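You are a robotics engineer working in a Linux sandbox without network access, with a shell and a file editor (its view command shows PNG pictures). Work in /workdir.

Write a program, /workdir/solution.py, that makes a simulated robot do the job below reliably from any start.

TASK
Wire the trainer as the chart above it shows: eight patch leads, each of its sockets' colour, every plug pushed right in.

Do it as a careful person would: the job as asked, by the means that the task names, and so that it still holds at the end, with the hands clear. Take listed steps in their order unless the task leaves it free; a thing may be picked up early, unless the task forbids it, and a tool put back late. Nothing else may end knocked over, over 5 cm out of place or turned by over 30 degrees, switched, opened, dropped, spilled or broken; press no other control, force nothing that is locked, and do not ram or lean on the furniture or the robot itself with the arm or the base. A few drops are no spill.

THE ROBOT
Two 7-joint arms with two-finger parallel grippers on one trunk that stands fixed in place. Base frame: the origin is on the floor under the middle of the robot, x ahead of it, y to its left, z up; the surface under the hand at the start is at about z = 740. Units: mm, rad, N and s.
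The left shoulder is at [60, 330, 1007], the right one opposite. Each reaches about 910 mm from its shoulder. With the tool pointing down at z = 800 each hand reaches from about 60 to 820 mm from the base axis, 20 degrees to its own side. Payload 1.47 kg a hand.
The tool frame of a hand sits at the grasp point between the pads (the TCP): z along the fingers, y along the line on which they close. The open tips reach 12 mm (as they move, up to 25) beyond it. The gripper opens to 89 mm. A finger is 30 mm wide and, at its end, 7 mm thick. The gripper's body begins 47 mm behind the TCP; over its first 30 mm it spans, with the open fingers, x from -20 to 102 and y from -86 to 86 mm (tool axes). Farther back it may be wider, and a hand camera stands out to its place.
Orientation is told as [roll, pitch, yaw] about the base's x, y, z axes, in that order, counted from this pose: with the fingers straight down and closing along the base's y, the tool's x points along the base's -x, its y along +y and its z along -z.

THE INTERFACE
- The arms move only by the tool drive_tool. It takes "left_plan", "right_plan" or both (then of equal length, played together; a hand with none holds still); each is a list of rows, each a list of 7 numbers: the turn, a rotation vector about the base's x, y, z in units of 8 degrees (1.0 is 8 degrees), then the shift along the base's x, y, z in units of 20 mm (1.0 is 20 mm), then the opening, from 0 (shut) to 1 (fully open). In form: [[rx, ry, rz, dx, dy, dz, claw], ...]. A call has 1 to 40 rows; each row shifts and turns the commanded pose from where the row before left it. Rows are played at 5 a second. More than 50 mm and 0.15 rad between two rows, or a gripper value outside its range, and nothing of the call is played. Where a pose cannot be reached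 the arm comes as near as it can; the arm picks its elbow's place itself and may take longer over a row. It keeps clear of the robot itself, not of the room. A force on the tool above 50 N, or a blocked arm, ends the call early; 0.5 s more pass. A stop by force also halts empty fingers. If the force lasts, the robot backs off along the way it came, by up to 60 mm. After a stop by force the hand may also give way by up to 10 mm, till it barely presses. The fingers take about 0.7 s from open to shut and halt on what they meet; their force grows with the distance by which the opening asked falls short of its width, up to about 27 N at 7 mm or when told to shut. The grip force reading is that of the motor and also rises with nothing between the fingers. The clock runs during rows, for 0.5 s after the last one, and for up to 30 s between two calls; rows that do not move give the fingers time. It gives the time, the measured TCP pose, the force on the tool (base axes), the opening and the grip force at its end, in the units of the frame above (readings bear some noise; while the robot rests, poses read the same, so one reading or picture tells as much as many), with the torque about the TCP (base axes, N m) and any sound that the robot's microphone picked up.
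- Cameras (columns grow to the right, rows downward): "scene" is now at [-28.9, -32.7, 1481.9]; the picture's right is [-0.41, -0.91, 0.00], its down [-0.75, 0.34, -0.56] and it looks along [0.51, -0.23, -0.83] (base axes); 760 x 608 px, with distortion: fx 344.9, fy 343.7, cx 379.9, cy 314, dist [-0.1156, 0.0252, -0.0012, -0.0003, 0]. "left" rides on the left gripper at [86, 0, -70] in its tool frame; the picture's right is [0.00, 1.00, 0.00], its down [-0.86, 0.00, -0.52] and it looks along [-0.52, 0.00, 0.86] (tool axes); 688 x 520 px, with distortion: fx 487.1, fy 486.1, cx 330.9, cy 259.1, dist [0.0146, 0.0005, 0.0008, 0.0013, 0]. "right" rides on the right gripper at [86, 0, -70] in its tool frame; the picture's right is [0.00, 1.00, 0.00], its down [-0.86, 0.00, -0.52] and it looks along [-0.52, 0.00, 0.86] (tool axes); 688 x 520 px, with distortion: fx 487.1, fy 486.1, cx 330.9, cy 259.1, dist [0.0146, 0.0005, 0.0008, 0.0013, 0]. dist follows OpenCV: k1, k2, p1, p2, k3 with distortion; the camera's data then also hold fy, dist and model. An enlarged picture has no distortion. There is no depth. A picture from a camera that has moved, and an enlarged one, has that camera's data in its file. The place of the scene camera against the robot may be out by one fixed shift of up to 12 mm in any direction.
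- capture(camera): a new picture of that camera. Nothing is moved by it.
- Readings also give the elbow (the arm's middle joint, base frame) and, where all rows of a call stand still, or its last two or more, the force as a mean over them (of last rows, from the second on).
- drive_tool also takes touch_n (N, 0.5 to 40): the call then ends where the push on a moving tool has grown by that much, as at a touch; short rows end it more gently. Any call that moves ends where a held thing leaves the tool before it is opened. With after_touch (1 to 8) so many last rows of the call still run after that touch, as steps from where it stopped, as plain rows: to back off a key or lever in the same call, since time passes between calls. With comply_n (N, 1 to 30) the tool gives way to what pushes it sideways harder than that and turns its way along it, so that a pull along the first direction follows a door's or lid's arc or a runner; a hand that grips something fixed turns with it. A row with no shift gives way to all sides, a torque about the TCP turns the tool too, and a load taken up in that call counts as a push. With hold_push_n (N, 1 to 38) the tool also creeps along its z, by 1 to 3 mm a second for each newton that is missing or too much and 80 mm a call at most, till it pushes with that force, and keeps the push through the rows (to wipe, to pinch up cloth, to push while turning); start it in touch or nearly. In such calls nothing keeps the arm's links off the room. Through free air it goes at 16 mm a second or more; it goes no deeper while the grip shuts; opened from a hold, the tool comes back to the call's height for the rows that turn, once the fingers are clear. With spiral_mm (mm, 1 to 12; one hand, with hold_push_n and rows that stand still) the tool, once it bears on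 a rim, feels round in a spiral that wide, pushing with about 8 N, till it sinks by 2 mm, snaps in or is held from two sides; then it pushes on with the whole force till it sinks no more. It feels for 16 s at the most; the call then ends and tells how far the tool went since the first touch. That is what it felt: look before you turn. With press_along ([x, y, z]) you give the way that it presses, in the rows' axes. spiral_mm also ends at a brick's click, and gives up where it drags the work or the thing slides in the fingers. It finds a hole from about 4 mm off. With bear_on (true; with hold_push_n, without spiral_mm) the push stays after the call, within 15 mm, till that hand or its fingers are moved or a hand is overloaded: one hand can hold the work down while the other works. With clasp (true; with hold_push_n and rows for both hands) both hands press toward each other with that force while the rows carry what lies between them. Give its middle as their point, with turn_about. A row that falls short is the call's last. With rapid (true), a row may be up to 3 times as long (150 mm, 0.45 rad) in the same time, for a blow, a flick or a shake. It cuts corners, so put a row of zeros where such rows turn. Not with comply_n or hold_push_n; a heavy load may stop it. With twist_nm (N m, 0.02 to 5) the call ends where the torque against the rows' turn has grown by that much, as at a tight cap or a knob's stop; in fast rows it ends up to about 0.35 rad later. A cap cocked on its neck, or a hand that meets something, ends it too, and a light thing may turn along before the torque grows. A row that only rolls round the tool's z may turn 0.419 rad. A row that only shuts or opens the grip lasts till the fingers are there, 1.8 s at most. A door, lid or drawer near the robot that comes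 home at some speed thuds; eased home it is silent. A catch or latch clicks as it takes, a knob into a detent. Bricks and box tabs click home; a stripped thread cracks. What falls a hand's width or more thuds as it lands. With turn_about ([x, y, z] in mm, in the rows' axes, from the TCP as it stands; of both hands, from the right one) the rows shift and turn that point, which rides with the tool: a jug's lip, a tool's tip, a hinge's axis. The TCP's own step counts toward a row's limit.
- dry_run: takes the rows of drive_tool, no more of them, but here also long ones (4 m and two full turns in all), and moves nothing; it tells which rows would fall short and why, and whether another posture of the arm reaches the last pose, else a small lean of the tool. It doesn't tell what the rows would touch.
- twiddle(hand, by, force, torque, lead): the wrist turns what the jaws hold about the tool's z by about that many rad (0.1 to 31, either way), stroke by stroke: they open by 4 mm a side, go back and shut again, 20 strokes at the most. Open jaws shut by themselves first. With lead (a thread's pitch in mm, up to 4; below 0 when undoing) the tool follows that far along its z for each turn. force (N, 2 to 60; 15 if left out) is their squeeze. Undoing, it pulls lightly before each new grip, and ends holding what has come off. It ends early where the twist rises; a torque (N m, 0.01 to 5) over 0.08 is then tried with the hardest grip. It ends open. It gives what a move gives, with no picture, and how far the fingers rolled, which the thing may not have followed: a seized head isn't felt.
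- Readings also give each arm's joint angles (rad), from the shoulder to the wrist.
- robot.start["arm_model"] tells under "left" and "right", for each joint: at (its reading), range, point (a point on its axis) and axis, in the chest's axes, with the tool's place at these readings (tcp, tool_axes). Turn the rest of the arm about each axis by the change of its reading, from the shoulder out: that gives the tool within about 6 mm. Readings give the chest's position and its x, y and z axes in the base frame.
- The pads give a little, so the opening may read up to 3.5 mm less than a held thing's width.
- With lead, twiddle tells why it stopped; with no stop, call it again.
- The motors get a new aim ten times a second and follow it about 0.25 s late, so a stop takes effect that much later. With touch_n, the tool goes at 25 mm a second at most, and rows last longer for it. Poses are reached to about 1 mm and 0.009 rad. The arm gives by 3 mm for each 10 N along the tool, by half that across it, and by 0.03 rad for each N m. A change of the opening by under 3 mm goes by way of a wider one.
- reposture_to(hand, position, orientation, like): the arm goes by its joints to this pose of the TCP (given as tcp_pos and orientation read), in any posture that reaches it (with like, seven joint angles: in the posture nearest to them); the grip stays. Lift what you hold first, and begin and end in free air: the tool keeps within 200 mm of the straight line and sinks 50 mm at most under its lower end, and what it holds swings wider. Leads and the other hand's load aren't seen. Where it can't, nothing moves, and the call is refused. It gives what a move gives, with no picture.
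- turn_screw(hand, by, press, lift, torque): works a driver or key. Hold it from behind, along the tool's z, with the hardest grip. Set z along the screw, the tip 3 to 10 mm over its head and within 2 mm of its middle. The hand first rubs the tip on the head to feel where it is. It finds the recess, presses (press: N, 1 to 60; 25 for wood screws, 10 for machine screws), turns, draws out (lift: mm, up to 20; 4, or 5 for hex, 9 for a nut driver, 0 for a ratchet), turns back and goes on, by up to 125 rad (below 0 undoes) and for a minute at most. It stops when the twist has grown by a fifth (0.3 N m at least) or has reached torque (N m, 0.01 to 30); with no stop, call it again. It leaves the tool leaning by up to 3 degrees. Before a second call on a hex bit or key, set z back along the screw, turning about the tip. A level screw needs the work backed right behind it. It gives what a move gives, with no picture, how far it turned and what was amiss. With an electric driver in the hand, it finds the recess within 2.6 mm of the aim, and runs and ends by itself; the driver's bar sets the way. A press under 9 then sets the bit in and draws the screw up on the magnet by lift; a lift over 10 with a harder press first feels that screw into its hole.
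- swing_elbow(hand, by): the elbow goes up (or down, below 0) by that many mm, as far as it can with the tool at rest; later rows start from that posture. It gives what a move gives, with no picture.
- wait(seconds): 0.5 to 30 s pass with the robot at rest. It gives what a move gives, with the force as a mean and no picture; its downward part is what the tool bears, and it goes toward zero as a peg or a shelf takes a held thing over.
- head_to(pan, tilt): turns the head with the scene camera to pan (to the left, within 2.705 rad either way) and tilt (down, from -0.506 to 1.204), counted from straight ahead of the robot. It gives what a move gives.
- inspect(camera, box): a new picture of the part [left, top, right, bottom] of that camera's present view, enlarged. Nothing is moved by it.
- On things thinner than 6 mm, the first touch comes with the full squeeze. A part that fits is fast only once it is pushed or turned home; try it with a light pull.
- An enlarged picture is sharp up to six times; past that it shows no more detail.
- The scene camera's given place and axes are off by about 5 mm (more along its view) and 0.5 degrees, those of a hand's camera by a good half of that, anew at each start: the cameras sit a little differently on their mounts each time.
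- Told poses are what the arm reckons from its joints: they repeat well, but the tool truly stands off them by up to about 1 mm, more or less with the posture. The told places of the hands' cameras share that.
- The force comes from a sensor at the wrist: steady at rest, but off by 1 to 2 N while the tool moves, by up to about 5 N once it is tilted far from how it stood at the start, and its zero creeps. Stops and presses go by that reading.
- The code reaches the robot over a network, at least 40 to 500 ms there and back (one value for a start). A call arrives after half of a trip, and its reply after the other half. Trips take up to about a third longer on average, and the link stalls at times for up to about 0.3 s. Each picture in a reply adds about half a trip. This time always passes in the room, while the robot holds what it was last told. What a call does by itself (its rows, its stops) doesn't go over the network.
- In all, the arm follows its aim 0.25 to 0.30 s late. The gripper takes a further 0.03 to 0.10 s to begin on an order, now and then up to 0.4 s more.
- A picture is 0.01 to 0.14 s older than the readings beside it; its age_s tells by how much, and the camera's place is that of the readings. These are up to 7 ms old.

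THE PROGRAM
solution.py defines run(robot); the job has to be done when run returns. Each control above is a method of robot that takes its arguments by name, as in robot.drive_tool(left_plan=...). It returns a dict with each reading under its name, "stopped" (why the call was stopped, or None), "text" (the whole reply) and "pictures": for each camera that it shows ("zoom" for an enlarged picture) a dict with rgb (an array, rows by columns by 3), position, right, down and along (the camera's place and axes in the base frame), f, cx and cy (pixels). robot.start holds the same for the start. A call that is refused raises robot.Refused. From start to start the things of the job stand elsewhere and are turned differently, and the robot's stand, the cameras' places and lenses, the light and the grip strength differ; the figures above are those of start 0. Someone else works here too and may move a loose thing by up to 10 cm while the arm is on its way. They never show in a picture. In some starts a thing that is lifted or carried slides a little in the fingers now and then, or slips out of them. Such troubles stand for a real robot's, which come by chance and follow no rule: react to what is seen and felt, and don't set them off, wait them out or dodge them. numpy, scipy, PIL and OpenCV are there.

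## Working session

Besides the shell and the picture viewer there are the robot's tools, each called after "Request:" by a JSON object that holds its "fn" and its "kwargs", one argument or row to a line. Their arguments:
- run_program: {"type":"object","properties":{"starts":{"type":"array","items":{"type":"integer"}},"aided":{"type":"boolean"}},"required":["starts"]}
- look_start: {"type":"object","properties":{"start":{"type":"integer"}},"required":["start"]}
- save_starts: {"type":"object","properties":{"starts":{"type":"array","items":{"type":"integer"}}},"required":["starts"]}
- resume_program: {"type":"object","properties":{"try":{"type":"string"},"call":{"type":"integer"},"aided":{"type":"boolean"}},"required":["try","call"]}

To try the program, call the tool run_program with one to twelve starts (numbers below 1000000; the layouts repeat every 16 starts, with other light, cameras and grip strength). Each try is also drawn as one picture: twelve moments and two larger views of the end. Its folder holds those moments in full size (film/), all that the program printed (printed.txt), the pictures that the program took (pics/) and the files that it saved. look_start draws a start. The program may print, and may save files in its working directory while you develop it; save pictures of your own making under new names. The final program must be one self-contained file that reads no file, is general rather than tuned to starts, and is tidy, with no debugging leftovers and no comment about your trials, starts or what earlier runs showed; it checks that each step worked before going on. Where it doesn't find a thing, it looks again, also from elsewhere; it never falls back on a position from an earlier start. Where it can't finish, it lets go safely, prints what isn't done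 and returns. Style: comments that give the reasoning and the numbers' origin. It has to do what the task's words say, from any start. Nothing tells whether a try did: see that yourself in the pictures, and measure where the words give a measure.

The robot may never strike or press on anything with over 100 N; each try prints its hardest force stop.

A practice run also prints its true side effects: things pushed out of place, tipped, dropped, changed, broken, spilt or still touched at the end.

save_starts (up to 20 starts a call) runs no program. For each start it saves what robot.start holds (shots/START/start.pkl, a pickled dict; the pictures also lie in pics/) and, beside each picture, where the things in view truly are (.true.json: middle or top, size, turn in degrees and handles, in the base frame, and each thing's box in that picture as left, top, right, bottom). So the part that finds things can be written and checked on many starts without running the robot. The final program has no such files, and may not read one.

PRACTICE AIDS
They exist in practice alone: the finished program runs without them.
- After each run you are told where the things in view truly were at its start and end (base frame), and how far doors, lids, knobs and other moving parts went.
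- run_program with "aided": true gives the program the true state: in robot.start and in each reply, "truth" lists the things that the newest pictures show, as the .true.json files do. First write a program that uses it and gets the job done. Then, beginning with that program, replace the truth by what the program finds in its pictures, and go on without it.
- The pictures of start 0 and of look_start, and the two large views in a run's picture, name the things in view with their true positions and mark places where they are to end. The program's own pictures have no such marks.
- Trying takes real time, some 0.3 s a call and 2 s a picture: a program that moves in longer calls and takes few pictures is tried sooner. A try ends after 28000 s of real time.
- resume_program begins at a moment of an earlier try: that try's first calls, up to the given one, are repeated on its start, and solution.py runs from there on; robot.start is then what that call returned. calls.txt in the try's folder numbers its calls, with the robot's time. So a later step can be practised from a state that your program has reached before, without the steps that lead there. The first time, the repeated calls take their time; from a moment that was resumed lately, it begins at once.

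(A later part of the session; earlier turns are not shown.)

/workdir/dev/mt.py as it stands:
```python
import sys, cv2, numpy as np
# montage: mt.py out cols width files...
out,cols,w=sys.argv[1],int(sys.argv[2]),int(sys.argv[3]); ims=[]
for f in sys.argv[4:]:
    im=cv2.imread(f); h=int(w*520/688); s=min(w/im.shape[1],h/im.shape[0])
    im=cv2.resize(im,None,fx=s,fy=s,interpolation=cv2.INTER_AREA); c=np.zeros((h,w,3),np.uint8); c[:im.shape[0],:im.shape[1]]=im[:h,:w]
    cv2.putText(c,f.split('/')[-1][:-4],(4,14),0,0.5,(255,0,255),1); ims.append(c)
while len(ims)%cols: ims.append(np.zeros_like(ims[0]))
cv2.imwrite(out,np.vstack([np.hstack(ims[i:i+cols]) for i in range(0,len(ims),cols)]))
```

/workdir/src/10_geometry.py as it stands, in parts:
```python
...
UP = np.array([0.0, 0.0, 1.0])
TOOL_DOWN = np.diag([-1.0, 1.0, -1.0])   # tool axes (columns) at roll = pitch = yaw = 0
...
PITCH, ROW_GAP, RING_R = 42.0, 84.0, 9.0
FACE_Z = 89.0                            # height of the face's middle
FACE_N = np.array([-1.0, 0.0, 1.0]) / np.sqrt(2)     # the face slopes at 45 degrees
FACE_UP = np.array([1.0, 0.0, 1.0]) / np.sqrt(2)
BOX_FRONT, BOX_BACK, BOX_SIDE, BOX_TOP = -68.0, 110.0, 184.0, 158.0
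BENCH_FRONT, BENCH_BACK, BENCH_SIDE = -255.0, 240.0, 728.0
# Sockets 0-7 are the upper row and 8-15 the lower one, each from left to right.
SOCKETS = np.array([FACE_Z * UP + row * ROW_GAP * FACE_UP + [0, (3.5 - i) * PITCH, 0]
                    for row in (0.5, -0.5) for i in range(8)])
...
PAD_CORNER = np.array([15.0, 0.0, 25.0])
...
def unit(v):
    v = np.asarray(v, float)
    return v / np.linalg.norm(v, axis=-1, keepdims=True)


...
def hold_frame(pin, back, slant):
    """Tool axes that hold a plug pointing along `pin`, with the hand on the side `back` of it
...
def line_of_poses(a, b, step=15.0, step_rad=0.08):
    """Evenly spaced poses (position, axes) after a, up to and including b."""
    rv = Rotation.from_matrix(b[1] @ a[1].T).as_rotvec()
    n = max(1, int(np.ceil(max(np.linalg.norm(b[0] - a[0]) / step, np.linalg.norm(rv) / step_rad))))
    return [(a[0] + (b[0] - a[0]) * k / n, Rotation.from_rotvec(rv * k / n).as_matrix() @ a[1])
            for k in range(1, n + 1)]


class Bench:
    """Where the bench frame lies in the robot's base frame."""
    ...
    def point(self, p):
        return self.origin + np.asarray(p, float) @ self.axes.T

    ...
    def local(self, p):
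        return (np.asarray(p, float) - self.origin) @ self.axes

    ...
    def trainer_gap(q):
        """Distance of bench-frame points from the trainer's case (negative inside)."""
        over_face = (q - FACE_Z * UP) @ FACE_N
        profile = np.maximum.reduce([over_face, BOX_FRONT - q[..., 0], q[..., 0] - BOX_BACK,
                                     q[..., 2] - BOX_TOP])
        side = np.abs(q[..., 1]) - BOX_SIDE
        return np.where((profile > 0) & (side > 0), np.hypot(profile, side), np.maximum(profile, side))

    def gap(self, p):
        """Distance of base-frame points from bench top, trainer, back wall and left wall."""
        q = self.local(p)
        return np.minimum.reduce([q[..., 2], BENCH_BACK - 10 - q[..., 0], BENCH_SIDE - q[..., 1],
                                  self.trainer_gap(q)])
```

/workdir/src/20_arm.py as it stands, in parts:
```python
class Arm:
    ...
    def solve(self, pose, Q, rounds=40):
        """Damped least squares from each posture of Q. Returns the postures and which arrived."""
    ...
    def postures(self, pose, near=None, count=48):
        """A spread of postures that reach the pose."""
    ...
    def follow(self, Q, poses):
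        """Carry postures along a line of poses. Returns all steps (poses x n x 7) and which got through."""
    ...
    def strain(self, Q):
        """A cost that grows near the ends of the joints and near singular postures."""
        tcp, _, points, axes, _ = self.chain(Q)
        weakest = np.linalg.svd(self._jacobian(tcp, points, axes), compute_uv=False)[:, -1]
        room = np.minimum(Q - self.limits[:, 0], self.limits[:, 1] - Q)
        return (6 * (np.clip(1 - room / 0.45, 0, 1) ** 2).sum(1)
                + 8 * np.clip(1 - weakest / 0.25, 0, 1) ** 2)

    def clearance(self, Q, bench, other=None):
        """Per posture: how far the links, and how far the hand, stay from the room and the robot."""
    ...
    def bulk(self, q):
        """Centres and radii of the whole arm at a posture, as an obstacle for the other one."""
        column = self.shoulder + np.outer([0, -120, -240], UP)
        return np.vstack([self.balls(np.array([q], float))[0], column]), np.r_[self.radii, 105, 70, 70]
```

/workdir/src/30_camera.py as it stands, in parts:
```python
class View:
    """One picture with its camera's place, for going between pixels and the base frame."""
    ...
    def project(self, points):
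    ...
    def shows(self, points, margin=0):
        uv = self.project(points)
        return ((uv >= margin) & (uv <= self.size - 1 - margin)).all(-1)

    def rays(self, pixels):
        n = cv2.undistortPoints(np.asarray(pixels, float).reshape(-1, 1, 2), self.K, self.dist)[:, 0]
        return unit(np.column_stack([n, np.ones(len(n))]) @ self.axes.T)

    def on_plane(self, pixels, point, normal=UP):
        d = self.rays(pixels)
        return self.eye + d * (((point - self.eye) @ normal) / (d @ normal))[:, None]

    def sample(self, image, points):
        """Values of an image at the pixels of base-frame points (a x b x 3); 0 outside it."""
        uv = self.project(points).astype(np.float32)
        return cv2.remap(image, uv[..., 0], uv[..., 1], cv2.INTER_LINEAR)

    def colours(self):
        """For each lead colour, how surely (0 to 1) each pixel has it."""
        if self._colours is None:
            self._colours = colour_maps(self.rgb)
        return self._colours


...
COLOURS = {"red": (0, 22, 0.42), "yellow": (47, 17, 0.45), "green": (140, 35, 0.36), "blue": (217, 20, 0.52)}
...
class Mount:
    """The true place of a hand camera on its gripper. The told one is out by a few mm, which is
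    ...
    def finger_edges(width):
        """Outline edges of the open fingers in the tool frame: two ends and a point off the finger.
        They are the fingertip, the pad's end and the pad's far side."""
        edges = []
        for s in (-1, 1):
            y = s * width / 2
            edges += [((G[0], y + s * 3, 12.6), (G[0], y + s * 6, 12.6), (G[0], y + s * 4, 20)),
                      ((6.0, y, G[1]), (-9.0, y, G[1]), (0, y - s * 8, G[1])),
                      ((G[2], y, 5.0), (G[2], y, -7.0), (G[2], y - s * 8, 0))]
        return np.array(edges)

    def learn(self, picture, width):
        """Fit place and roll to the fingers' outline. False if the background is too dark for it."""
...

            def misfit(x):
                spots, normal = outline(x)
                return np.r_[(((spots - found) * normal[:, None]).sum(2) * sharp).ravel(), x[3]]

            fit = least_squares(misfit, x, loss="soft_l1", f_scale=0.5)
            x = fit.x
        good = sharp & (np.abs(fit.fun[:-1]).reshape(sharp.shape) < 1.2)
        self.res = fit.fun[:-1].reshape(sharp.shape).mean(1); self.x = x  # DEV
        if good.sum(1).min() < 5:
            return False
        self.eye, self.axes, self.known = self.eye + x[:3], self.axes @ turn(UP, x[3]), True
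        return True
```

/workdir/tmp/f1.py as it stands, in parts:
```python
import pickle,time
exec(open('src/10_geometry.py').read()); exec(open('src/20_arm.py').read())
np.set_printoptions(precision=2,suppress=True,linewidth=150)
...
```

```bash
cd /workdir; python3 - <<'E'
s=open('src/30_camera.py').read()
s=s.replace('''((G[0], y + s * 3, 12.6), (G[0], y + s * 6, 12.6), (G[0], y + s * 4, 20))''','''((15.0, y + s * 3, 11.4), (15.0, y + s * 6, 11.4), (15.0, y + s * 4, 20))''').replace('G[1]','11.4').replace('G[2]','-14.5')
s=s.replace("        self.res = fit.fun[:-1].reshape(sharp.shape).mean(1); self.x = x  # DEV\n","")
open('src/30_camera.py','w').write(s)
E
cat > src/40_trainer.py <<'E'
def round_blobs(view):
    """Pixel centres of the filled round patches of any lead colour."""
    found = []
    for chance in view.colours().values():
        for outline in cv2.findContours((chance > 0.5).astype(np.uint8), cv2.RETR_EXTERNAL, cv2.CHAIN_APPROX_NONE)[0]:
            if len(outline) >= 10:
                centre, (a, b), _ = cv2.fitEllipse(outline)
                if a * b > 8 and min(a, b) > 0.5 * max(a, b) \
                        and abs(cv2.contourArea(outline) / (np.pi * a * b / 4) - 1) < 0.12:
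                    found.append(centre)
    return np.array(found).reshape(-1, 2)


def find_trainer(view, bench_z):
    """The bench frame from the grid of sockets in a wide picture, or None."""
    blobs = round_blobs(view)
    if len(blobs) < 12:
        return None
    # Every blob is tried as every socket, at each turn of the trainer.
    best = (0, None, None)
    for yaw in np.radians(np.arange(-45, 46, 3)):
        grid = Bench(np.zeros(3), yaw).point(SOCKETS)
        origins = np.vstack([view.on_plane(blobs, (bench_z + g[2]) * UP) - g for g in grid])
        gaps = np.linalg.norm(view.project(origins[:, None] + grid)[:, :, None] - blobs, axis=3).min(2)
        gaps *= np.linalg.norm(origins - view.eye, axis=1)[:, None] / view.K[0, 0]
        score = np.clip(15 - gaps, 0, None).sum(1)
        if score.max() > best[0]:
            best = (score.max(), origins[score.argmax()], yaw)
    if best[1] is None:
        return None
    x = np.r_[best[1], best[2]]
    for limit in (15, 6):
        gaps = np.linalg.norm(view.project(Bench(x[:3], x[3]).point(SOCKETS))[:, None] - blobs, axis=2)
        seen = gaps.min(1) * np.linalg.norm(x[:3] - view.eye) / view.K[0, 0] < limit
        # With an end column unseen the grid could as well lie one pitch further on.
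        if seen.sum() < 12 or not seen[[0, 8]].any() or not seen[[7, 15]].any():
            return None
        match = blobs[gaps.argmin(1)[seen]]
        x = least_squares(lambda x: (view.project(Bench(x[:3], x[3]).point(SOCKETS[seen])) - match).ravel(),
                          x, loss="soft_l1", x_scale=[1, 1, 1, 0.01]).x
    return Bench(x[:3], x[3])


def socket_colours(view, bench):
    """The colour of each socket's ring, None where it is hidden."""
    t = np.linspace(0, 2 * np.pi, 16, endpoint=False)[:, None]
    rings = bench.point(SOCKETS[:, None] + 5.8 * (np.cos(t) * FACE_UP + np.sin(t) * [0, 1, 0]))
    share = np.array([view.sample(chance, rings).mean(1) for chance in view.colours().values()])
    return [list(COLOURS)[s.argmax()] if s.max() > 0.55 else None for s in share.T]


def face_patch(view, bench, image, centre, half, step):
    """A square of the trainer's face, seen straight on: rows go up the slope, columns to the left."""
    t = np.arange(-half, half + step / 2, step)
    return view.sample(image, bench.point(centre + t[:, None, None] * FACE_UP + t[None, :, None] * [0, 1, 0])), t


def find_ring(view, bench, socket, colour, reach=9.0):
    """Where a socket's ring lies on the face as this picture shows it (bench frame), or None.
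    A lead or a finger may cover up to about a third of its rim."""
    step = 0.3
    if not view.shows(bench.point(SOCKETS[socket]), 20):
        return None
    patch, t = face_patch(view, bench, view.colours()[colour], SOCKETS[socket], reach + 13, step)
    k = np.arange(-40, 41) * step
    r = np.hypot(k[:, None], k)
    band, beyond = (r > 4.0) & (r < RING_R - 0.5), (r > RING_R + 0.7) & (r < 12)
    score = cv2.filter2D(patch, -1, (band / band.sum() - beyond / beyond.sum()).astype(np.float32))
    score[np.hypot(t[:, None], t) > reach] = -1
    if score.max() < 0.45:
        return None
    centre = np.array(np.unravel_index(score.argmax(), score.shape), float)
    # The rim, where the colour falls to half, is sampled all round and a circle is fitted to it.
    a = np.linspace(0, 2 * np.pi, 60, endpoint=False)
    ways, radii = np.column_stack([np.cos(a), np.sin(a)]), np.arange(RING_R - 2.4, RING_R + 2.41, 0.2)
    spokes = ndimage.map_coordinates(patch, (centre + ways[:, None] * radii[:, None] / step).transpose(2, 0, 1), order=1)
    clean = (spokes[:, :4].min(1) > 0.6) & (spokes[:, -4:].max(1) < 0.3)
    if clean.sum() < 36:
        return None
    rim = radii[0] + 0.2 * ((spokes > 0.5).sum(1) - 0.5)
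    fit = least_squares(lambda x: (ways @ x[:2] + x[2] - rim)[clean], [0, 0, RING_R], loss="cauchy", f_scale=0.2)
    if (np.abs(fit.fun) < 0.4).sum() < 34 or abs(fit.x[2] - RING_R) > 0.9:
        return None
    up, left = t[0] + centre * step + fit.x[:2]
    return SOCKETS[socket] + up * FACE_UP + [0, left, 0]


def ring_pixels(view, bench, colours, sockets=range(16), reach=9.0):
    """{socket: pixel} for the rings that a hand camera's picture shows clearly."""
    rings = {s: find_ring(view, bench, s, colours[s], reach) for s in sockets}
    return {s: view.project(bench.point(p)) for s, p in rings.items() if p is not None}


def refit_bench(bench, sightings, free_yaw=True):
    """The bench frame that best fits [(view, {socket: pixel})], held lightly to the old one."""
    def misfit(x):
        trial = Bench(x[:3], x[3])
        off = [(view.project(trial.point(SOCKETS[list(seen)])) - np.array(list(seen.values()))).ravel()
               for view, seen in sightings if seen]
        return np.concatenate(off + [(x[:3] - bench.origin) * 0.05, [(x[3] - bench.yaw) * (5 if free_yaw else 500)]])

    x = least_squares(misfit, np.r_[bench.origin, bench.yaw], loss="soft_l1", x_scale=[1, 1, 1, 0.01]).x
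    return Bench(x[:3], x[3])


def read_chart(view, bench, colours):
    """The (upper socket, lower socket) pairs that the chart joins, or None if it can't be read.

    The chart draws the sockets as two rows of eight dots in the trainer's order, and each lead as
    a straight line in its colour. It is read from the wall above the trainer, seen straight on."""
    y, z = np.arange(330, -330, -1.0), np.arange(680, 100, -1.0)
    wall = bench.point(np.stack(np.broadcast_arrays(BENCH_BACK, y[None, :], z[:, None]), -1))
    maps = {name: view.sample(chance, wall) for name, chance in view.colours().items()}
    dots = []
    for name, chance in maps.items():
        # Only dots are thick enough for a disc of 16 mm; the lines and the key's bars are not.
        thick = cv2.distanceTransform(ndimage.binary_fill_holes(chance > 0.4).astype(np.uint8) if name in ("red", "blue")
                                      else cv2.morphologyEx((chance > 0.4).astype(np.uint8), cv2.MORPH_CLOSE, np.ones((5, 5))),
                                      cv2.DIST_L2, 5)
        labels, n = ndimage.label(thick > 8)
        dots += [(*ndimage.center_of_mass(labels == k), name) for k in range(1, n + 1)]
    dots.sort(key=lambda d: d[0])
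    if len(dots) < 16:
        return None
    dots = sorted(dots[:8], key=lambda d: d[1]) + sorted(dots[8:16], key=lambda d: d[1])
    if [d[2] for d in dots] != list(colours):
        return None
    pairs, t = [], np.linspace(0.15, 0.85, 50)[:, None]
    for upper in range(8):
        drawn = {}
        near = ndimage.maximum_filter(maps[colours[upper]], 5)
        for lower in range(8, 16):
            if colours[lower] == colours[upper]:
                line = np.array(dots[upper][:2]) * (1 - t) + np.array(dots[lower][:2]) * t
                drawn[lower] = (ndimage.map_coordinates(near, line.T, order=1) > 0.3).mean()
        lower = max(drawn, key=drawn.get)
        if drawn.pop(lower) < 0.75 or max(drawn.values(), default=0) > 0.6:
            return None
        pairs.append((upper, lower))
    return pairs if len({lower for _, lower in pairs}) == 8 else None


E
cat > src/50_rig.py <<'E'
class Rig:
    """The robot's controls, in terms of poses (position, axes) and postures."""

    def __init__(self, robot):
        self.robot, self.now = robot, dict(robot.start)
        self.arms = {h: Arm(robot.start, h) for h in HANDS}
        self.claw = {h: float(np.clip(self.width(h) / FULL_OPEN, 0, 1)) for h in HANDS}
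        self.mounts = {h: Mount(self.picture(h), self.pose(h)) for h in HANDS}
        self.bench = None

    def call(self, name, **args):
        reply = getattr(self.robot, name)(**args)
        self.now.update(reply)
        DEV_call(self, name, args, reply)  # DEV
        return reply

    def pose(self, hand):
        return (np.array(self.now[hand + "_tcp_pos"], float),
                Rotation.from_euler("xyz", self.now[hand + "_orientation"]).as_matrix() @ TOOL_DOWN)

    def joints(self, hand):
        return np.array(self.now[hand + "_joint angles"], float)

    def width(self, hand):
        return self.now[hand + "_grip_width"]

    def force(self, hand):
        return np.array(self.now[hand + "_ft_force"], float)

    def picture(self, camera):
        return self.call("capture", camera=camera)["pictures"][camera]

    def look(self, hand):
        return self.mounts[hand].view(self.picture(hand), self.pose(hand))

    def obstacle(self, hand):
        other = HANDS[1 - HANDS.index(hand)]
        return self.arms[other].bulk(self.joints(other))

    def drive(self, hand, poses, speed=150.0, opening=None, rest=0, **options):
        """Move the tool along straight lines through the poses, at about `speed` mm/s.
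        Returns False if the move was stopped."""
        if opening is not None:
            self.claw[hand] = float(np.clip(opening / FULL_OPEN, 0, 1))
        rows, at = [], self.pose(hand)
        for goal in poses:
            for pose in line_of_poses(at, goal, min(speed / 5, 45), min(speed / 1100 + 0.02, 0.14)):
                spin = Rotation.from_matrix(pose[1] @ at[1].T).as_rotvec(degrees=True)
                rows.append([*(spin / 8).tolist(), *((pose[0] - at[0]) / 20).tolist(), self.claw[hand]])
                at = pose
        rows += [[0.0] * 6 + [self.claw[hand]]] * rest
        for k in range(0, len(rows), 40):
            if self.call("drive_tool", **{hand + "_plan": rows[k:k + 40]}, **options)["stopped"]:
                return False
        return True

    def grip(self, hand, opening):
        self.drive(hand, [], opening=opening, rest=1)

    def reposture(self, hand, q):
        position, axes = self.arms[hand].pose(q)
        try:
            reply = self.call("reposture_to", hand=hand, position=position.tolist(), like=list(map(float, q)),
                              orientation=Rotation.from_matrix(axes @ TOOL_DOWN).as_euler("xyz").tolist())
        except self.robot.Refused as refusal:
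            DEV_log("refused", refusal)  # DEV
            return False
        return not reply["stopped"]


E
cat > dev/devlib.py <<'E'
import time, pickle
np.set_printoptions(precision=2, suppress=True, linewidth=170)
DEV = {"t": time.time(), "t0": time.time(), "n": 0, "verbose": True}
def DEV_log(*a):
    print(f"[{DEV['n']} {DEV.get('clock', 0):.0f}s {time.time()-DEV['t0']:.0f}r]", *a, flush=True)
def DEV_call(rig, name, args, reply):
    DEV["n"] += 1; t = time.time(); c = rig.now.get("clock", 0)
    if reply.get("pictures"):
        keep = {k: v for k, v in rig.now.items() if k not in ("pictures", "arm_model", "text")}
        keep["pictures"] = {k: {**p, "rgb": cv2.imencode(".jpg", p["rgb"][..., ::-1], [1, 97, cv2.IMWRITE_JPEG_SAMPLING_FACTOR, cv2.IMWRITE_JPEG_SAMPLING_FACTOR_444])[1]} for k, p in reply["pictures"].items()}
        keep["mounts"] = {h: (m.eye, m.axes) for h, m in getattr(rig, "mounts", {}).items()}
        b = getattr(rig, "bench", None); keep["bench"] = b and (b.origin, b.yaw)
        pickle.dump(keep, open(f"c{DEV['n']:04d}.pkl", "wb"))
    if DEV["verbose"] or reply.get("stopped"):
        h = args.get("hand") or ("left" if "left_plan" in args else "right" if "right_plan" in args else None)
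        if h: DEV_log("   ", name, h, f"{c-DEV.get('clock',0):.1f}s {t-DEV['t']:.1f}r", rig.pose(h)[0], "F", rig.force(h), "w", rig.width(h), "q", rig.joints(h), (reply.get("stopped") or "")[:300])
    DEV["t"] = t; DEV["clock"] = c
E
cat > dev/off.py <<'E'
import glob,sys,os
for _f in sorted(glob.glob('/workdir/src/*.py')): exec(compile(open(_f).read(),_f,'exec'))
exec(open('/workdir/dev/devlib.py').read())
def load(run,n):
    s=pickle.load(open(glob.glob(f'/workdir/runs/{run:03d}_*/c{n:04d}.pkl')[0],'rb')); (cam,p),=s['pictures'].items(); p['rgb']=cv2.imdecode(p['rgb'],1)[...,::-1].copy(); v=View(p); pose=None
    if cam in HANDS:
        pose=(np.array(s[cam+'_tcp_pos']),Rotation.from_euler('xyz',s[cam+'_orientation']).as_matrix()@TOOL_DOWN)
        if cam in s['mounts']: e,a=s['mounts'][cam]; v.eye,v.axes=pose[0]+pose[1]@e,pose[1]@a
    return v,pose,(Bench(*s['bench']) if s['bench'] else None),s
def start(s): return pickle.load(open(f'/workdir/shots/{s}/start.pkl','rb'))
E
cat > tmp/t1.py <<'E'
exec(open('dev/off.py').read())
for s in range(16):
    st=start(s); v=View(st['pictures']['scene']); t=time.time(); b=find_trainer(v,740)
    if b is None: print(s,None); continue
    c=socket_colours(v,b); full=[{'r':'red','b':'blue','y':'yellow','g':'green'}[k] for k in 'rbyyygggbryygygg']
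    print(s,b.origin,round(np.degrees(b.yaw),1),''.join((k or '-')[0] for k in c),read_chart(v,b,full),round(time.time()-t,1),end=' ')
    for h in HANDS:
        pose=(np.array(st[h+'_tcp_pos']),Rotation.from_euler('xyz',st[h+'_orientation']).as_matrix()@TOOL_DOWN); m=Mount(st['pictures'][h],pose); ok=m.learn(st['pictures'][h],st[h+'_grip_width'])
        hv=m.view(st['pictures'][h],pose); r=ring_pixels(hv,b,full,reach=18); print(ok,len(r),refit_bench(b,[(hv,r)]).origin if len(r)>5 else '',end=' ')
    print()
E
python3 tmp/t1.py
```

```text
0 [ 505.58 -241.55  746.35] 0.1 rbyyygggbryygygg None 0.7 True 13 [ 504.46 -239.56  739.98] True 13 [ 504.3  -240.95  739.45] 
1 [511.24   8.09 742.25] 0.7 rbyyygggbryygygg None 0.5 True 14 [504.72   9.51 741.21] True 9 [504.04   8.33 739.44] 
2 [446.79 410.88 738.97] 0.5 rbyyygggbryygygg None 0.5 True 14 [454.9  409.13 741.26] True 2  
3 [665.37 167.08 742.1 ] 0.1 rbyyygggbryygygg None 0.6 True 13 [653.83 157.17 741.18] True 11 [655.62 159.72 741.85] 
4 [559.52 119.24 739.91] -0.1 rbyyygggbryygygg None 0.6 True 15 [555.45 109.43 740.98] True 9 [554.1  111.24 740.98] 
5 [496.46  47.36 750.49] 0.3 rbyyygggbryygygg None 0.4 True 10 [503.67  58.94 741.31] True 4  
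6 [499.91 -37.2  752.82] 0.5 rbyyygggbryygygg None 0.3 True 14 [504.56 -41.07 741.4 ] True 16 [504.09 -42.3  738.82] 
7 [503.36 168.41 751.9 ] -0.4 rbyyygggbryygygg None 0.5 False 6 [504.46 160.58 746.78] True 10 [504.28 161.39 742.14] 
8 [606.35 124.01 744.9 ] 0.4 r-yyygggbryygygg None 0.5 True 10 [605.46 108.69 741.2 ] True 6 [605.87 110.97 741.64] 
9 [598.43 -45.22 752.8 ] -0.2 r-yyygggbryygygg None 0.5 True 0  True 14 [604.5  -40.07 741.86] 
10 None
11 [653.88 107.34 741.9 ] -0.5 rbyyygggbryygygg None 0.7 True 11 [657.19 109.46 742.5 ] True 12 [652.93 110.14 738.46] 
12 None
13 [559.74 301.91 735.29] -0.6 rbyyygggbryygygg None 0.6 True 12 [554.46 309.4  739.95] True 10 [556.04 308.5  741.24] 
14 [452.41 -92.73 752.62] 0.3 r-yyygggbryygygg None 0.5 True 9 [453.49 -90.5  741.58] True 11 [454.35 -90.21 741.36] 
15 None
```

```bash
cd /workdir; cat > tmp/t2.py <<'E'
exec(open('dev/off.py').read())
O=[];D=[]
pts={4:[(288,104),(464,115),(290,145),(460,157)],5:[(331,79),(527,97),(331,125),(518,143)],11:[(342,94),(517,113),(340,135),(509,155)],2:[(328,31),(499,82),(322,74),(484,130)],12:[(303,156),(436,155),(306,188),(434,186)]}
for k in range(4):
    A=np.zeros((3,3));B=np.zeros(3)
    for s,p in pts.items():
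        v=View(start(s)['pictures']['scene']); b=find_trainer(v,740) or Bench([653.8,9.4,744.3],0); o=b.local(v.eye); d=v.rays([p[k]])[0]@b.axes; M=np.eye(3)-np.outer(d,d); A+=M;B+=M@o
    print(np.linalg.solve(A,B))
ims=[]
for s in (4,2,12):
    v=View(start(s)['pictures']['scene']); b=find_trainer(v,740) or Bench([653.8,9.4,744.3],0)
    y, z = np.arange(250, -250, -1.0), np.arange(560, 100, -1.0)
    ims.append(v.sample(v.rgb,b.point(np.stack(np.broadcast_arrays(110, y[None, :], z[:, None]), -1)))[...,::-1])
cv2.imwrite('tmp/a.png',np.hstack(ims))
E
python3 tmp/t2.py
```

```text
[203.13 172.06 342.61]
[ 197.8  -171.44  345.36]
[170.93 171.21 270.13]
[ 169.37 -172.23  271.71]
```

View /workdir/tmp/a.png

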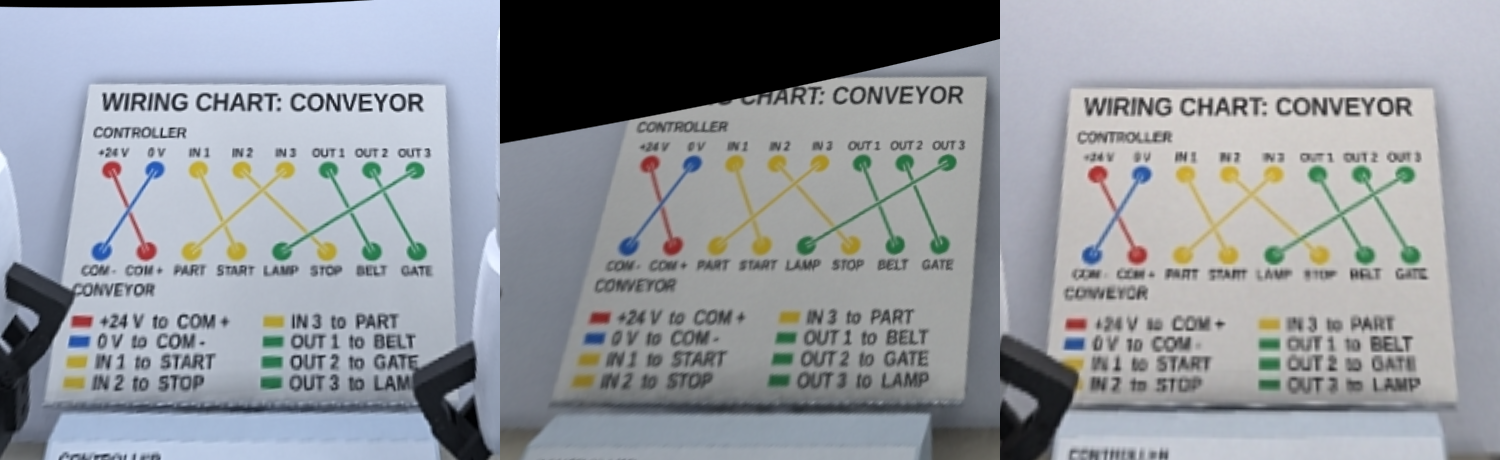

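```bash
cd /workdir; python3 - <<'E'
s=open('src/40_trainer.py').read()
i=s.index('    a straight line in its colour. It is read from the wall'); j=s.index('    dots.sort(key')
s=s[:i]+'''    a straight line in its colour. It is read in its own plane, at 1 mm a pixel."""
    left, up = np.arange(230, -230, -1.0), np.arange(330, 0, -1.0)
    board = bench.point(CHART_FOOT + up[:, None, None] * CHART_UP + left[None, :, None] * [0, 1, 0])
    maps = {name: view.sample(chance, board) for name, chance in view.colours().items()}
    disc = cv2.getStructuringElement(cv2.MORPH_ELLIPSE, (17, 17)).astype(np.float32)
    dots = []
    for name, chance in maps.items():
        # Lines fill under half of a 17 mm disc, even where they cross. The key's bars pass for
        # dots, but they come below the sixteen real ones.
        labels, n = ndimage.label(cv2.filter2D(chance, -1, disc / disc.sum()) > 0.6)
        dots += [(*ndimage.center_of_mass(labels == k), name) for k in range(1, n + 1)]
'''+s[j:]
s=s.replace("(ndimage.map_coordinates(near, line.T, order=1) > 0.3)","(ndimage.map_coordinates(near, line.T, order=1) > 0.2)")
open('src/40_trainer.py','w').write(s)
s=open('src/10_geometry.py').read()
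s=s.replace("FACE_Z = 89.0","FACE_Z = 90.0").replace("-68.0, 110.0, 184.0, 158.0","-68.0, 120.0, 184.0, 159.0")
s=s.replace("# Sockets 0-7","""# The chart is a board behind the trainer that leans back by 22 degrees.
CHART_FOOT, CHART_UP, CHART_SIDE = np.array([121.0, 0.0, 150.0]), np.array([0.375, 0.0, 0.927]), 210.0
# Sockets 0-7""")
s=s.replace('''from bench top, trainer, back wall and left wall."""
        q = self.local(p)
        return np.minimum.reduce([q[..., 2], BENCH_BACK - 10 - q[..., 0], BENCH_SIDE - q[..., 1],
                                  self.trainer_gap(q)])''','''from bench top, trainer, chart, back wall and left wall."""
        q = self.local(p)
        chart = np.hypot(np.maximum((q - CHART_FOOT) @ np.cross(CHART_UP, [0, 1, 0]), 0),
                         np.maximum(np.abs(q[..., 1]) - CHART_SIDE, 0))
        return np.minimum.reduce([q[..., 2], BENCH_BACK - 10 - q[..., 0], BENCH_SIDE - q[..., 1],
                                  self.trainer_gap(q), chart - 10])''')
open('src/10_geometry.py','w').write(s)
E
python3 tmp/t1.py | cut -c1-130
cat > dev/e4.py <<'E'
def run(robot):
    rig=Rig(robot); h='left'; a=rig.arms[h]
    print(rig.mounts[h].learn(rig.picture(h),rig.width(h)), rig.mounts[h].eye)
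    cols=[{'r':'red','b':'blue','y':'yellow','g':'green'}[k] for k in 'rbyyygggbryygygg']
    b=rig.bench=Bench([504.5,9.5,740],0)
    rig.drive('right',[(np.array([330,-380,1100.]),TOOL_DOWN)])
    def best(pose,near,w=0.5):
        Q=a.postures(pose,near,96); l,hh=a.clearance(Q,b,rig.obstacle(h)); c=a.strain(Q)+np.clip(40-l,0,None)/15+w*np.linalg.norm(Q-near,axis=1); c[l<10]=99; print('best',c.min(),Q[c.argmin()]); return Q[c.argmin()]
    d=unit([0.176,-0.984,0]); R=hold_frame(d,UP,60)
    C=np.array([495,230,746.3])+d*(10-31); C[2]=741
    p=C-R@PAD_CORNER
    q=best((p+UP*60,R),rig.joints(h))
    rig.reposture(h,a.solve((p+[0,60,200],R),[q])[0][0])
    rig.grip(h,28)
    rig.reposture(h,q); print(q-rig.joints(h))
    rig.look(h)
    rig.drive(h,[(p+UP*6,R)],speed=100)
    rig.drive(h,[(p-UP*4,R)],speed=20,touch_n=2); print(rig.now['text'][:700])
    rig.look(h)
    rig.grip(h,0)
    rig.drive(h,[(p+UP*40,R)],speed=100)
    rig.look(h)
    rig.drive(h,[(np.array([350,230,1120.]),R)],speed=150)
    tip=np.array([-27.9,0,44.4]); N=FACE_N
    Ri=hold_frame(-N,np.array([0,np.sin(1.3),0])+np.cos(1.3)*FACE_UP,60)
    S=b.point(SOCKETS[11])
    pre=S+N*25+[0,35,0]-Ri@tip
    qi=best((pre,Ri),rig.joints(h),0.3)
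    hi=np.array([335,200,1115.])
    st,ok=a.follow(np.array([qi]),line_of_poses((pre,Ri),(hi,Ri))); print(ok)
    rig.reposture(h,st[-1,0]); print(st[-1,0]-rig.joints(h))
    rig.picture('scene')
    rig.drive(h,[(hi-UP*45,Ri)],speed=80)
    rig.picture('scene')
    rig.drive(h,[(np.array([350,100,960.]),Ri),(pre+N*40,Ri),(pre,Ri)],speed=100)
    rig.picture('scene')
    v=rig.look(h); r=ring_pixels(v,b,cols); print(r.keys())
    if len(r)>1: print(refit_bench(b,[(v,r)],False).origin)
    for s in r: print(s,v.on_plane([r[s]],S,N)[0]-b.point(SOCKETS[s]))
    rig.drive(h,[(S+N*5-Ri@tip,Ri)],speed=60)
    rig.look(h)
    rig.call('inspect',camera='scene',box=[290,230,410,326])
    for k in range(3):
        rig.drive(h,[(S+N*5-Ri@tip,Ri)],speed=60); print('err',rig.pose(h)[0]+rig.pose(h)[1]@tip-S-N*5)
    rig.drive(h,[(S-N*8-Ri@tip,Ri)],speed=8,touch_n=2)
    print('tip',rig.pose(h)[0]+rig.pose(h)[1]@tip-S)
    rig.look(h)
E
cat > build.sh <<'E'
#!/bin/bash
# build.sh [extra files]: dev build with logging
cd /workdir; cat src/*.py dev/devlib.py "$@" > solution.py
E
chmod +x build.sh; ./build.sh dev/e4.py
```

```text
0 [ 505.58 -241.55  745.35] 0.1 rbyyygggbryygygg None 0.4 True 13 [ 504.46 -239.56  738.98] True 13 [ 504.3  -240.95  738.45] 
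1 [511.24   8.09 741.25] 0.7 rbyyygggbryygygg None 0.4 True 14 [504.72   9.51 740.21] True 9 [504.04   8.33 738.44] 
2 [446.79 410.88 737.97] 0.5 rbyyygggbryygygg None 0.5 True 14 [454.9  409.13 740.26] True 2  
3 [665.37 167.08 741.1 ] 0.1 rbyyygggbryygygg None 0.5 True 13 [653.83 157.17 740.18] True 11 [655.62 159.72 740.85] 
4 [559.52 119.24 738.91] -0.1 rbyyygggbryygygg None 0.6 True 15 [555.45 109.43 739.98] True 9 [554.1  111.24 739.98] 
5 [496.46  47.36 749.49] 0.3 rbyyygggbryygygg None 0.4 True 10 [503.67  58.94 740.31] True 4  
6 [499.91 -37.2  751.82] 0.5 rbyyygggbryygygg None 0.3 True 14 [504.56 -41.07 740.4 ] True 16 [504.09 -42.3  737.82] 
7 [503.36 168.41 750.9 ] -0.4 rbyyygggbryygygg None 0.4 False 6 [504.46 160.58 745.78] True 10 [504.28 161.39 741.14] 
8 [606.35 124.01 743.9 ] 0.4 r-yyygggbryygygg None 0.4 True 10 [605.46 108.69 740.2 ] True 6 [605.87 110.97 740.64] 
9 [598.43 -45.22 751.8 ] -0.2 r-yyygggbryygygg None 0.4 True 0  True 14 [604.5  -40.07 740.86] 
10 None
11 [653.88 107.34 740.9 ] -0.5 rbyyygggbryygygg None 0.5 True 11 [657.19 109.46 741.5 ] True 12 [652.93 110.14 737.46] 
12 None
13 [559.74 301.91 734.29] -0.6 rbyyygggbryygygg None 0.4 True 12 [554.46 309.4  738.95] True 10 [556.04 308.5  740.24] 
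14 [452.41 -92.73 751.62] 0.3 r-yyygggbryygygg None 0.4 True 9 [453.49 -90.5  740.58] True 11 [454.35 -90.21 740.36] 
15 None
```

Request:
{"fn": "run_program", "kwargs": {
  "starts": [1],
  "aided": true
}}

```text
start 1: the program ran to its end; ended at 35 s after 30 calls; force stops 0; side effects: patch in three lead b is still touched; picture: runs/006_start1/film.png
truly, at the start (base frame, mm): red patch lead middle [349.0, 257.0, 746.0]; red plug middle [290.0, 174.0, 746.0], turned -6.0 degrees; red plug middle [328.0, 171.0, 746.0], turned -6.0 degrees; blue patch lead middle [659.0, 348.0, 743.0]; blue plug middle [583.0, 281.0, 746.0], turned -38.0 degrees; blue plug middle [613.0, 258.0, 746.0], turned -38.0 degrees; yellow patch lead middle [292.0, 348.0, 743.0]; yellow plug middle [290.0, 246.0, 746.0], turned 9.0 degrees; yellow plug middle [327.0, 252.0, 746.0], turned 9.0 degrees; yellow patch lead middle [481.0, -362.0, 743.0]; yellow plug middle [459.0, -263.0, 746.0], turned 1.0 degrees; yellow plug middle [497.0, -262.0, 746.0], turned 1.0 degrees; yellow patch lead middle [459.0, 325.0, 743.0]; yellow plug middle [458.0, 223.0, 746.0], turned 10.0 degrees; yellow plug middle [495.0, 230.0, 746.0], turned 10.0 degrees; green patch lead middle [395.0, -300.0, 743.0]
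truly, at the end (base frame, mm): red patch lead middle [349.0, 257.0, 746.0]; red plug middle [290.0, 174.0, 746.0], turned -6.0 degrees; red plug middle [328.0, 171.0, 746.0], turned -6.0 degrees; blue patch lead middle [659.0, 348.0, 743.0]; yellow patch lead middle [292.0, 348.0, 743.0]; yellow plug middle [290.0, 246.0, 746.0], turned 9.0 degrees; yellow plug middle [327.0, 252.0, 746.0], turned 9.0 degrees; yellow patch lead middle [481.0, -362.0, 743.0]; yellow plug middle [459.0, -263.0, 746.0], turned 1.0 degrees; yellow plug middle [497.0, -262.0, 746.0], turned 1.0 degrees; yellow patch lead middle [342.0, 29.0, 796.0]; yellow plug middle [278.0, 130.0, 746.0], turned 24.0 degrees; yellow plug middle [459.0, 31.0, 816.0], turned 96.0 degrees; green patch lead middle [395.0, -300.0, 743.0]; green plug middle [377.0, -200.0, 746.0], turned -1.0 degrees; green plug middle [415.0, -200.0, 746.0], turned -1.0 degrees
rce: [0.1, 0.1, 0.2]
right_torque: [-0.02, 0.01, 0.0]
right_grip_width: 88.9
right_finger_force: 0.0
right_joint angles: [1.204, -1.122, -0.651, 2.183, -0.623, 1.915, -2.494]
right_elbow: [2.0, -571.0, 1172.1]
left joints allow a turn about the tool's z of: [1.396, -5.585]
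chest position: [0.2, 0.1
[12 13s 18r]     drive_tool left 2.2s 2.1r [491.7 249.4 769.5] F [1.1 0.5 2.1] w 12.3 q [ 0.06  0.67 -0.32  1.96 -2.11 -0.87 -2.4 ] 
[13 15s 20r]     drive_tool left 1.2s 2.0r [490.9 249.9 808.9] F [-0.2  0.4  0.1] w 12.1 q [ 0.09  0.6  -0.35  1.93 -2.18 -0.94 -2.31] 
[15 16s 26r]     drive_tool left 3.2s 5.0r [ 350.8  229.2 1119.8] F [ 0.2  0.1 -0.6] w 12.1 q [ 0.29 -0.21 -0.31  1.89 -2.68 -1.37 -1.49] 
best 0.5280485756351283 [ 0.18  0.51 -0.2   2.44 -1.45 -1.09 -0.67]
[ True]
[16 20s 32r]     reposture_to left 3.1s 6.2r [ 334.5  199.8 1114.8] F [-0.2  0.  -0.4] w 12.1 q [ 0.07 -0.3  -0.37  2.32 -2.19 -1.33  0.25] 
[-0.01  0.    0.01 -0.    0.   -0.01 -0.  ]
[18 23s 36r]     drive_tool left 1.4s 2.1r [ 335.3  200.4 1069.5] F [ 0.   0.  -0.6] w 12.1 q [ 0.07 -0.24 -0.41  2.43 -2.16 -1.28  0.09] 
[20 24s 43r]     drive_tool left 3.8s 5.5r [429.1  88.2 855.3] F [-0.2 -0.3 -0.3] w 12.1 q [ 0.2   0.52 -0.22  2.43 -1.45 -1.1  -0.67] 
dict_keys([2, 3, 4, 5, 6, 7, 10, 12, 13, 14, 15])
[505.28   9.08 740.38]
2 [ 0.38 -0.41  0.38]
3 [ 0.44 -0.16  0.44]
4 [ 0.49 -0.23  0.49]
5 [ 0.57 -0.11  0.57]
6 [ 0.62 -0.11  0.62]
7 [ 0.64 -0.17  0.64]
10 [ 0.62 -0.35  0.62]
12 [ 0.61 -0.24  0.61]
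13 [ 0.63 -0.21  0.63]
14 [ 0.66 -0.14  0.66]
15 [ 0.65 -0.23  0.65]
[23 28s 48r]     drive_tool left 2.3s 2.3r [442.5  55.2 841.6] F [-0.2  0.2 -0.1] w 12.1 q [ 0.24  0.57 -0.16  2.38 -1.35 -1.05 -0.67] 
[26 30s 51r]     drive_tool left 1.1s 1.5r [443.4  53.7 841.2] F [-0.3 -0.5  0.1] w 12.1 q [ 0.25  0.57 -0.16  2.37 -1.35 -1.05 -0.67] 
err [ 0.43 -0.22 -0.06]
[27 31s 52r]     drive_tool left 0.9s 1.0r [442.9  54.  841.2] F [-0.3  0.1 -0.1] w 12.1 q [ 0.24  0.58 -0.16  2.36 -1.37 -1.06 -0.65] 
err [-0.57 -0.42 -0.12]
[28 32s 54r]     drive_tool left 0.8s 1.5r [443.1  54.2 841.1] F [-0.2 -0.2 -0.2] w 12.1 q [ 0.24  0.57 -0.16  2.37 -1.35 -1.05 -0.67] 
err [ 0.13  0.28 -0.16]
[29 33s 57r]     drive_tool left 2.3s 3.2r [449.2  53.1 834.7] F [ 0.  -0.9 -0.4] w 12.1 q [ 0.24  0.6  -0.15  2.34 -1.35 -1.06 -0.67] stopped in row 8 (left hand): the force on the tool changed by as much as was asked; the commanded pose now lies on the row's line, as far along as the tool got
tip [ 2.61 -0.89 -3.05]
```

```bash
cd /workdir; grep -v "^left_\|^right_\|^chest\|^\[{\|capture" runs/006_start1/printed.txt | head -14| cut -c1-200; P=runs/006_start1/pics; python3 dev/mt.py tmp/a.png 3 560 $(ls $P/*.png | tail -8 | head -8) runs/006_start1/film/11*
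```

```text
True [ 84.6   -0.37 -66.67]
[4 0s 5r]     drive_tool right 2.6s 1.6r [ 329.1 -379.6 1099.5] F [-0.3  0.3 -0.1] w 88.9 q [ 1.2  -1.13 -0.65  2.19 -0.62  1.92 -2.5 ] 
best 1.7369096121688568 [ 0.14  0.56 -0.41  1.93 -2.2  -0.97 -2.27]
[5 3s 7r]     reposture_to left 4.2s 2.6r [491.2 310.7 970.2] F [ 0.1 -0.1  0. ] w 88.9 q [ 0.09  0.4  -0.48  1.71 -2.41 -1.28 -2.05] 
[6 7s 9r]     drive_tool left 1.2s 1.7r [491.3 310.4 970.2] F [-0.1  0.2  0.1] w 27.5 q [ 0.1   0.4  -0.48  1.71 -2.41 -1.28 -2.05] 
[7 8s 11r]     reposture_to left 2.0s 1.7r [491.9 250.8 830.3] F [ 0.2 -0.1 -0.1] w 27.5 q [ 0.09  0.55 -0.35  1.93 -2.22 -0.95 -2.26] 
[ 0.05  0.01 -0.06  0.    0.02 -0.02 -0.01]
[9 10s 13r]     drive_tool left 1.5s 1.2r [490.6 250.7 776.4] F [-0.1  0.   0. ] w 27.5 q [ 0.06  0.66 -0.33  1.95 -2.12 -0.89 -2.4 ] 
[10 12s 14r]     drive_tool left 1.5s 1.0r [492.  249.6 769.2] F [-0.2 -0.2  0.6] w 27.5 q [ 0.06  0.68 -0.32  1.95 -2.11 -0.87 -2.4 ] stopped in row 3 (left hand): the force on the tool changed by as
clock: 13.0
left joints allow a turn about the tool's z of: [1.396, -5.585]
[12 13s 18r]     drive_tool left 2.2s 2.1r [491.7 249.4 769.5] F [1.1 0.5 2.1] w 12.3 q [ 0.06  0.67 -0.32  1.96 -2.11 -0.87 -2.4 ] 
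[13 15s 20r]     drive_tool left 1.2s 2.0r [490.9 249.9 808.9] F [-0.2  0.4  0.1] w 12.1 q [ 0.09  0.6  -0.35  1.93 -2.18 -0.94 -2.31] 
[15 16s 26r]     drive_tool left 3.2s 5.0r [ 350.8  229.2 1119.8] F [ 0.2  0.1 -0.6] w 12.1 q [ 0.29 -0.21 -0.31  1.89 -2.68 -1.37 -1.49] 
```

View /workdir/tmp/a.png

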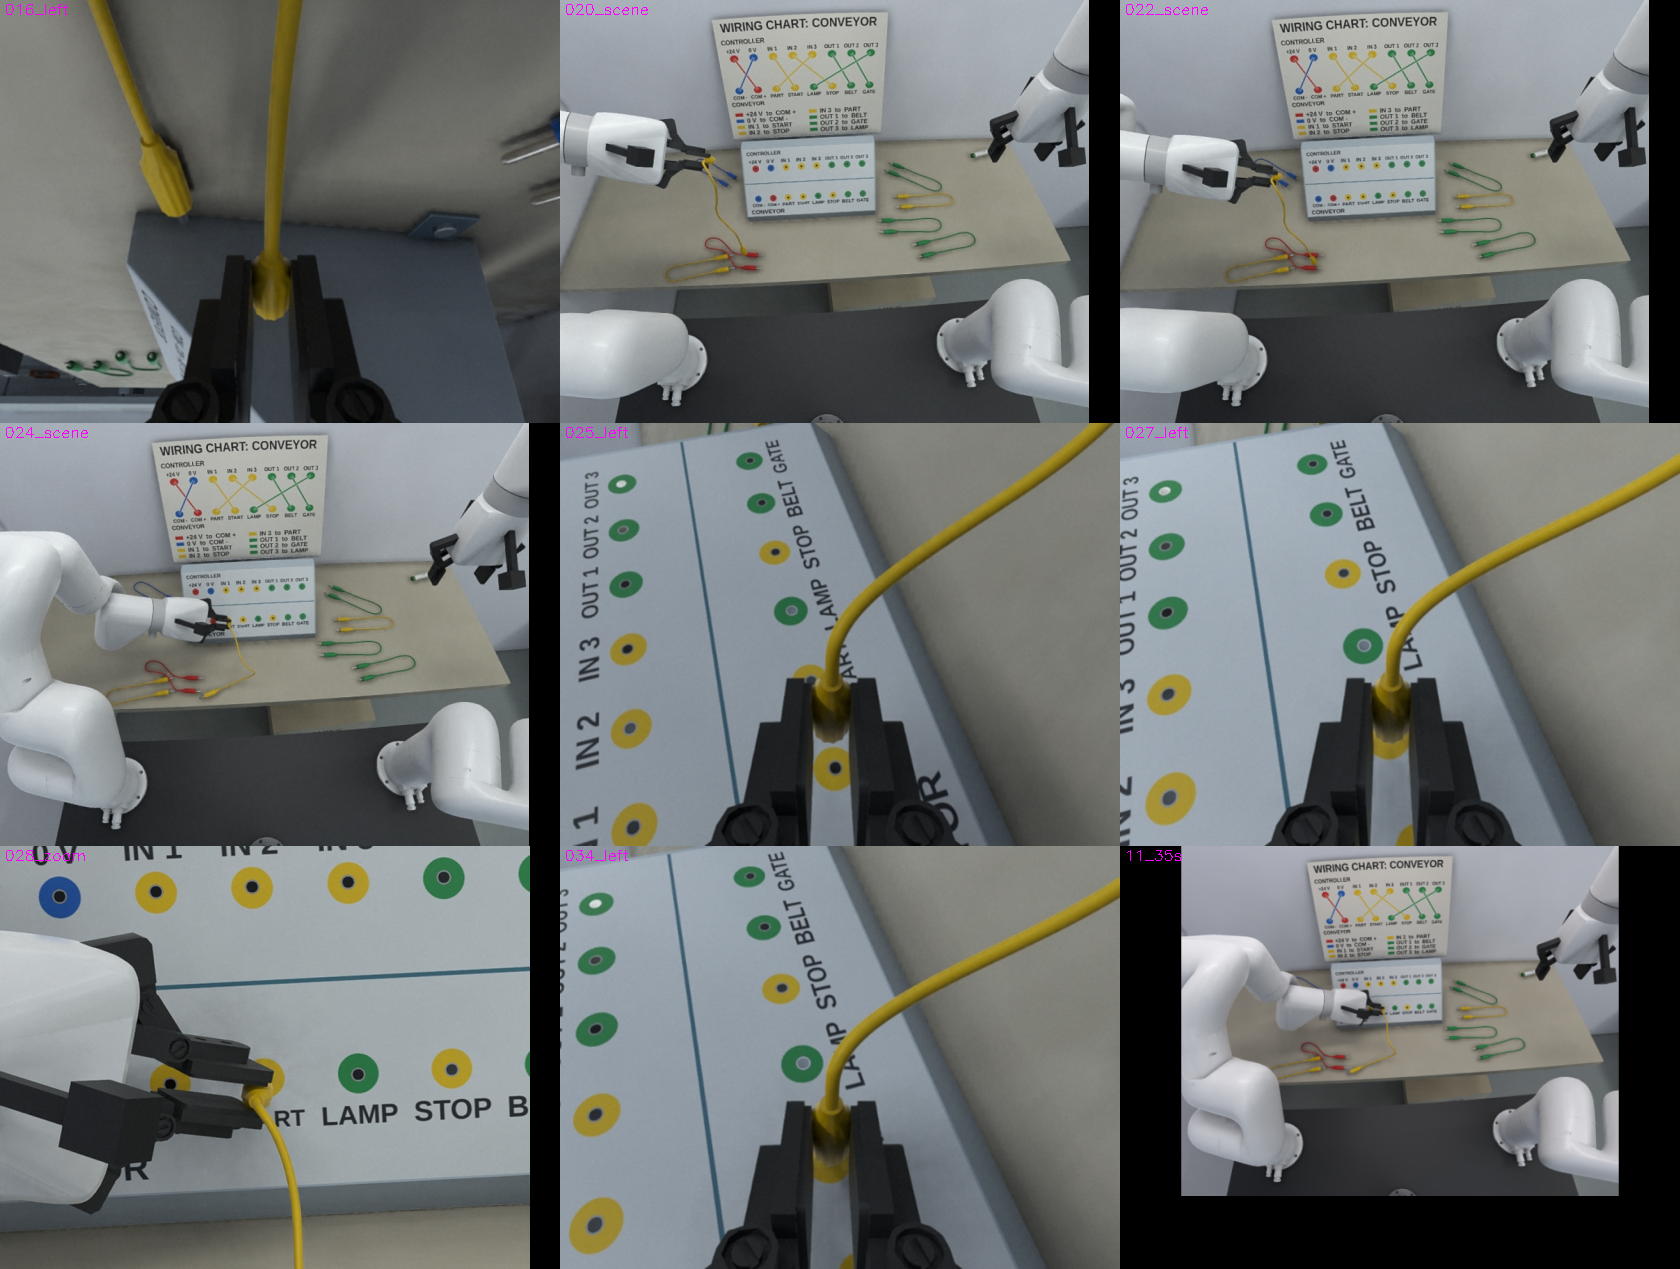

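```bash
cd /workdir; cat > dev/e5.py <<'E'
def run(robot):
    robot.start['arm_model']=robot.start.get('arm_model')
    rig=Rig(robot); h='left'; a=rig.arms[h]; rig.claw[h]=0; DEV['verbose']=False
    rig.mounts[h].eye=np.array([84.6,-0.37,-66.67])
    b=rig.bench=Bench([505.3,9.1,740.3],0); N=FACE_N
    tip=np.array([-27.9,0,44.4]); S=b.point(SOCKETS[11])
    def rep(t):
        p,R=rig.pose(h); e=p+R@tip-S; F=rig.force(h); print(t,'depth %.1f lat %.1f %.1f'%(-e@N,e@FACE_UP,e[1]),'Fn %.1f lat %.1f %.1f'%(F@N,F@FACE_UP,F[1]),rig.width(h),rig.now[h+'_torque'],rig.now['stopped'] and rig.now['stopped'][:60], [l for l in rig.now['text'].split('\n') if 'sound' in l or 'click' in l])
    def step(d,n=2,**k):
        rig.call('drive_tool',left_plan=[[0,0,0,*(-N*d/20/n),rig.claw[h]]]*n,**k)
    for i in range(9): step(2); rep('in')
    rig.call('inspect',camera='scene',box=[290,230,410,326])
    rig.look(h)
    for i in range(3): step(2); rep('in')
    rig.look(h)
    for i in range(7): step(-2); rep('out')
    step(22,20,touch_n=25); rep('touch')
    rig.look(h)
    rig.grip(h,22); rep('open')
    p,R=rig.pose(h); rig.drive(h,[(p-R[:,2]*60,R)],speed=80)
    rig.look(h)
    rig.call('inspect',camera='scene',box=[250,200,450,400])
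    print(rig.now['truth'])
E
./build.sh dev/e5.py
```

```text
(no output)
```

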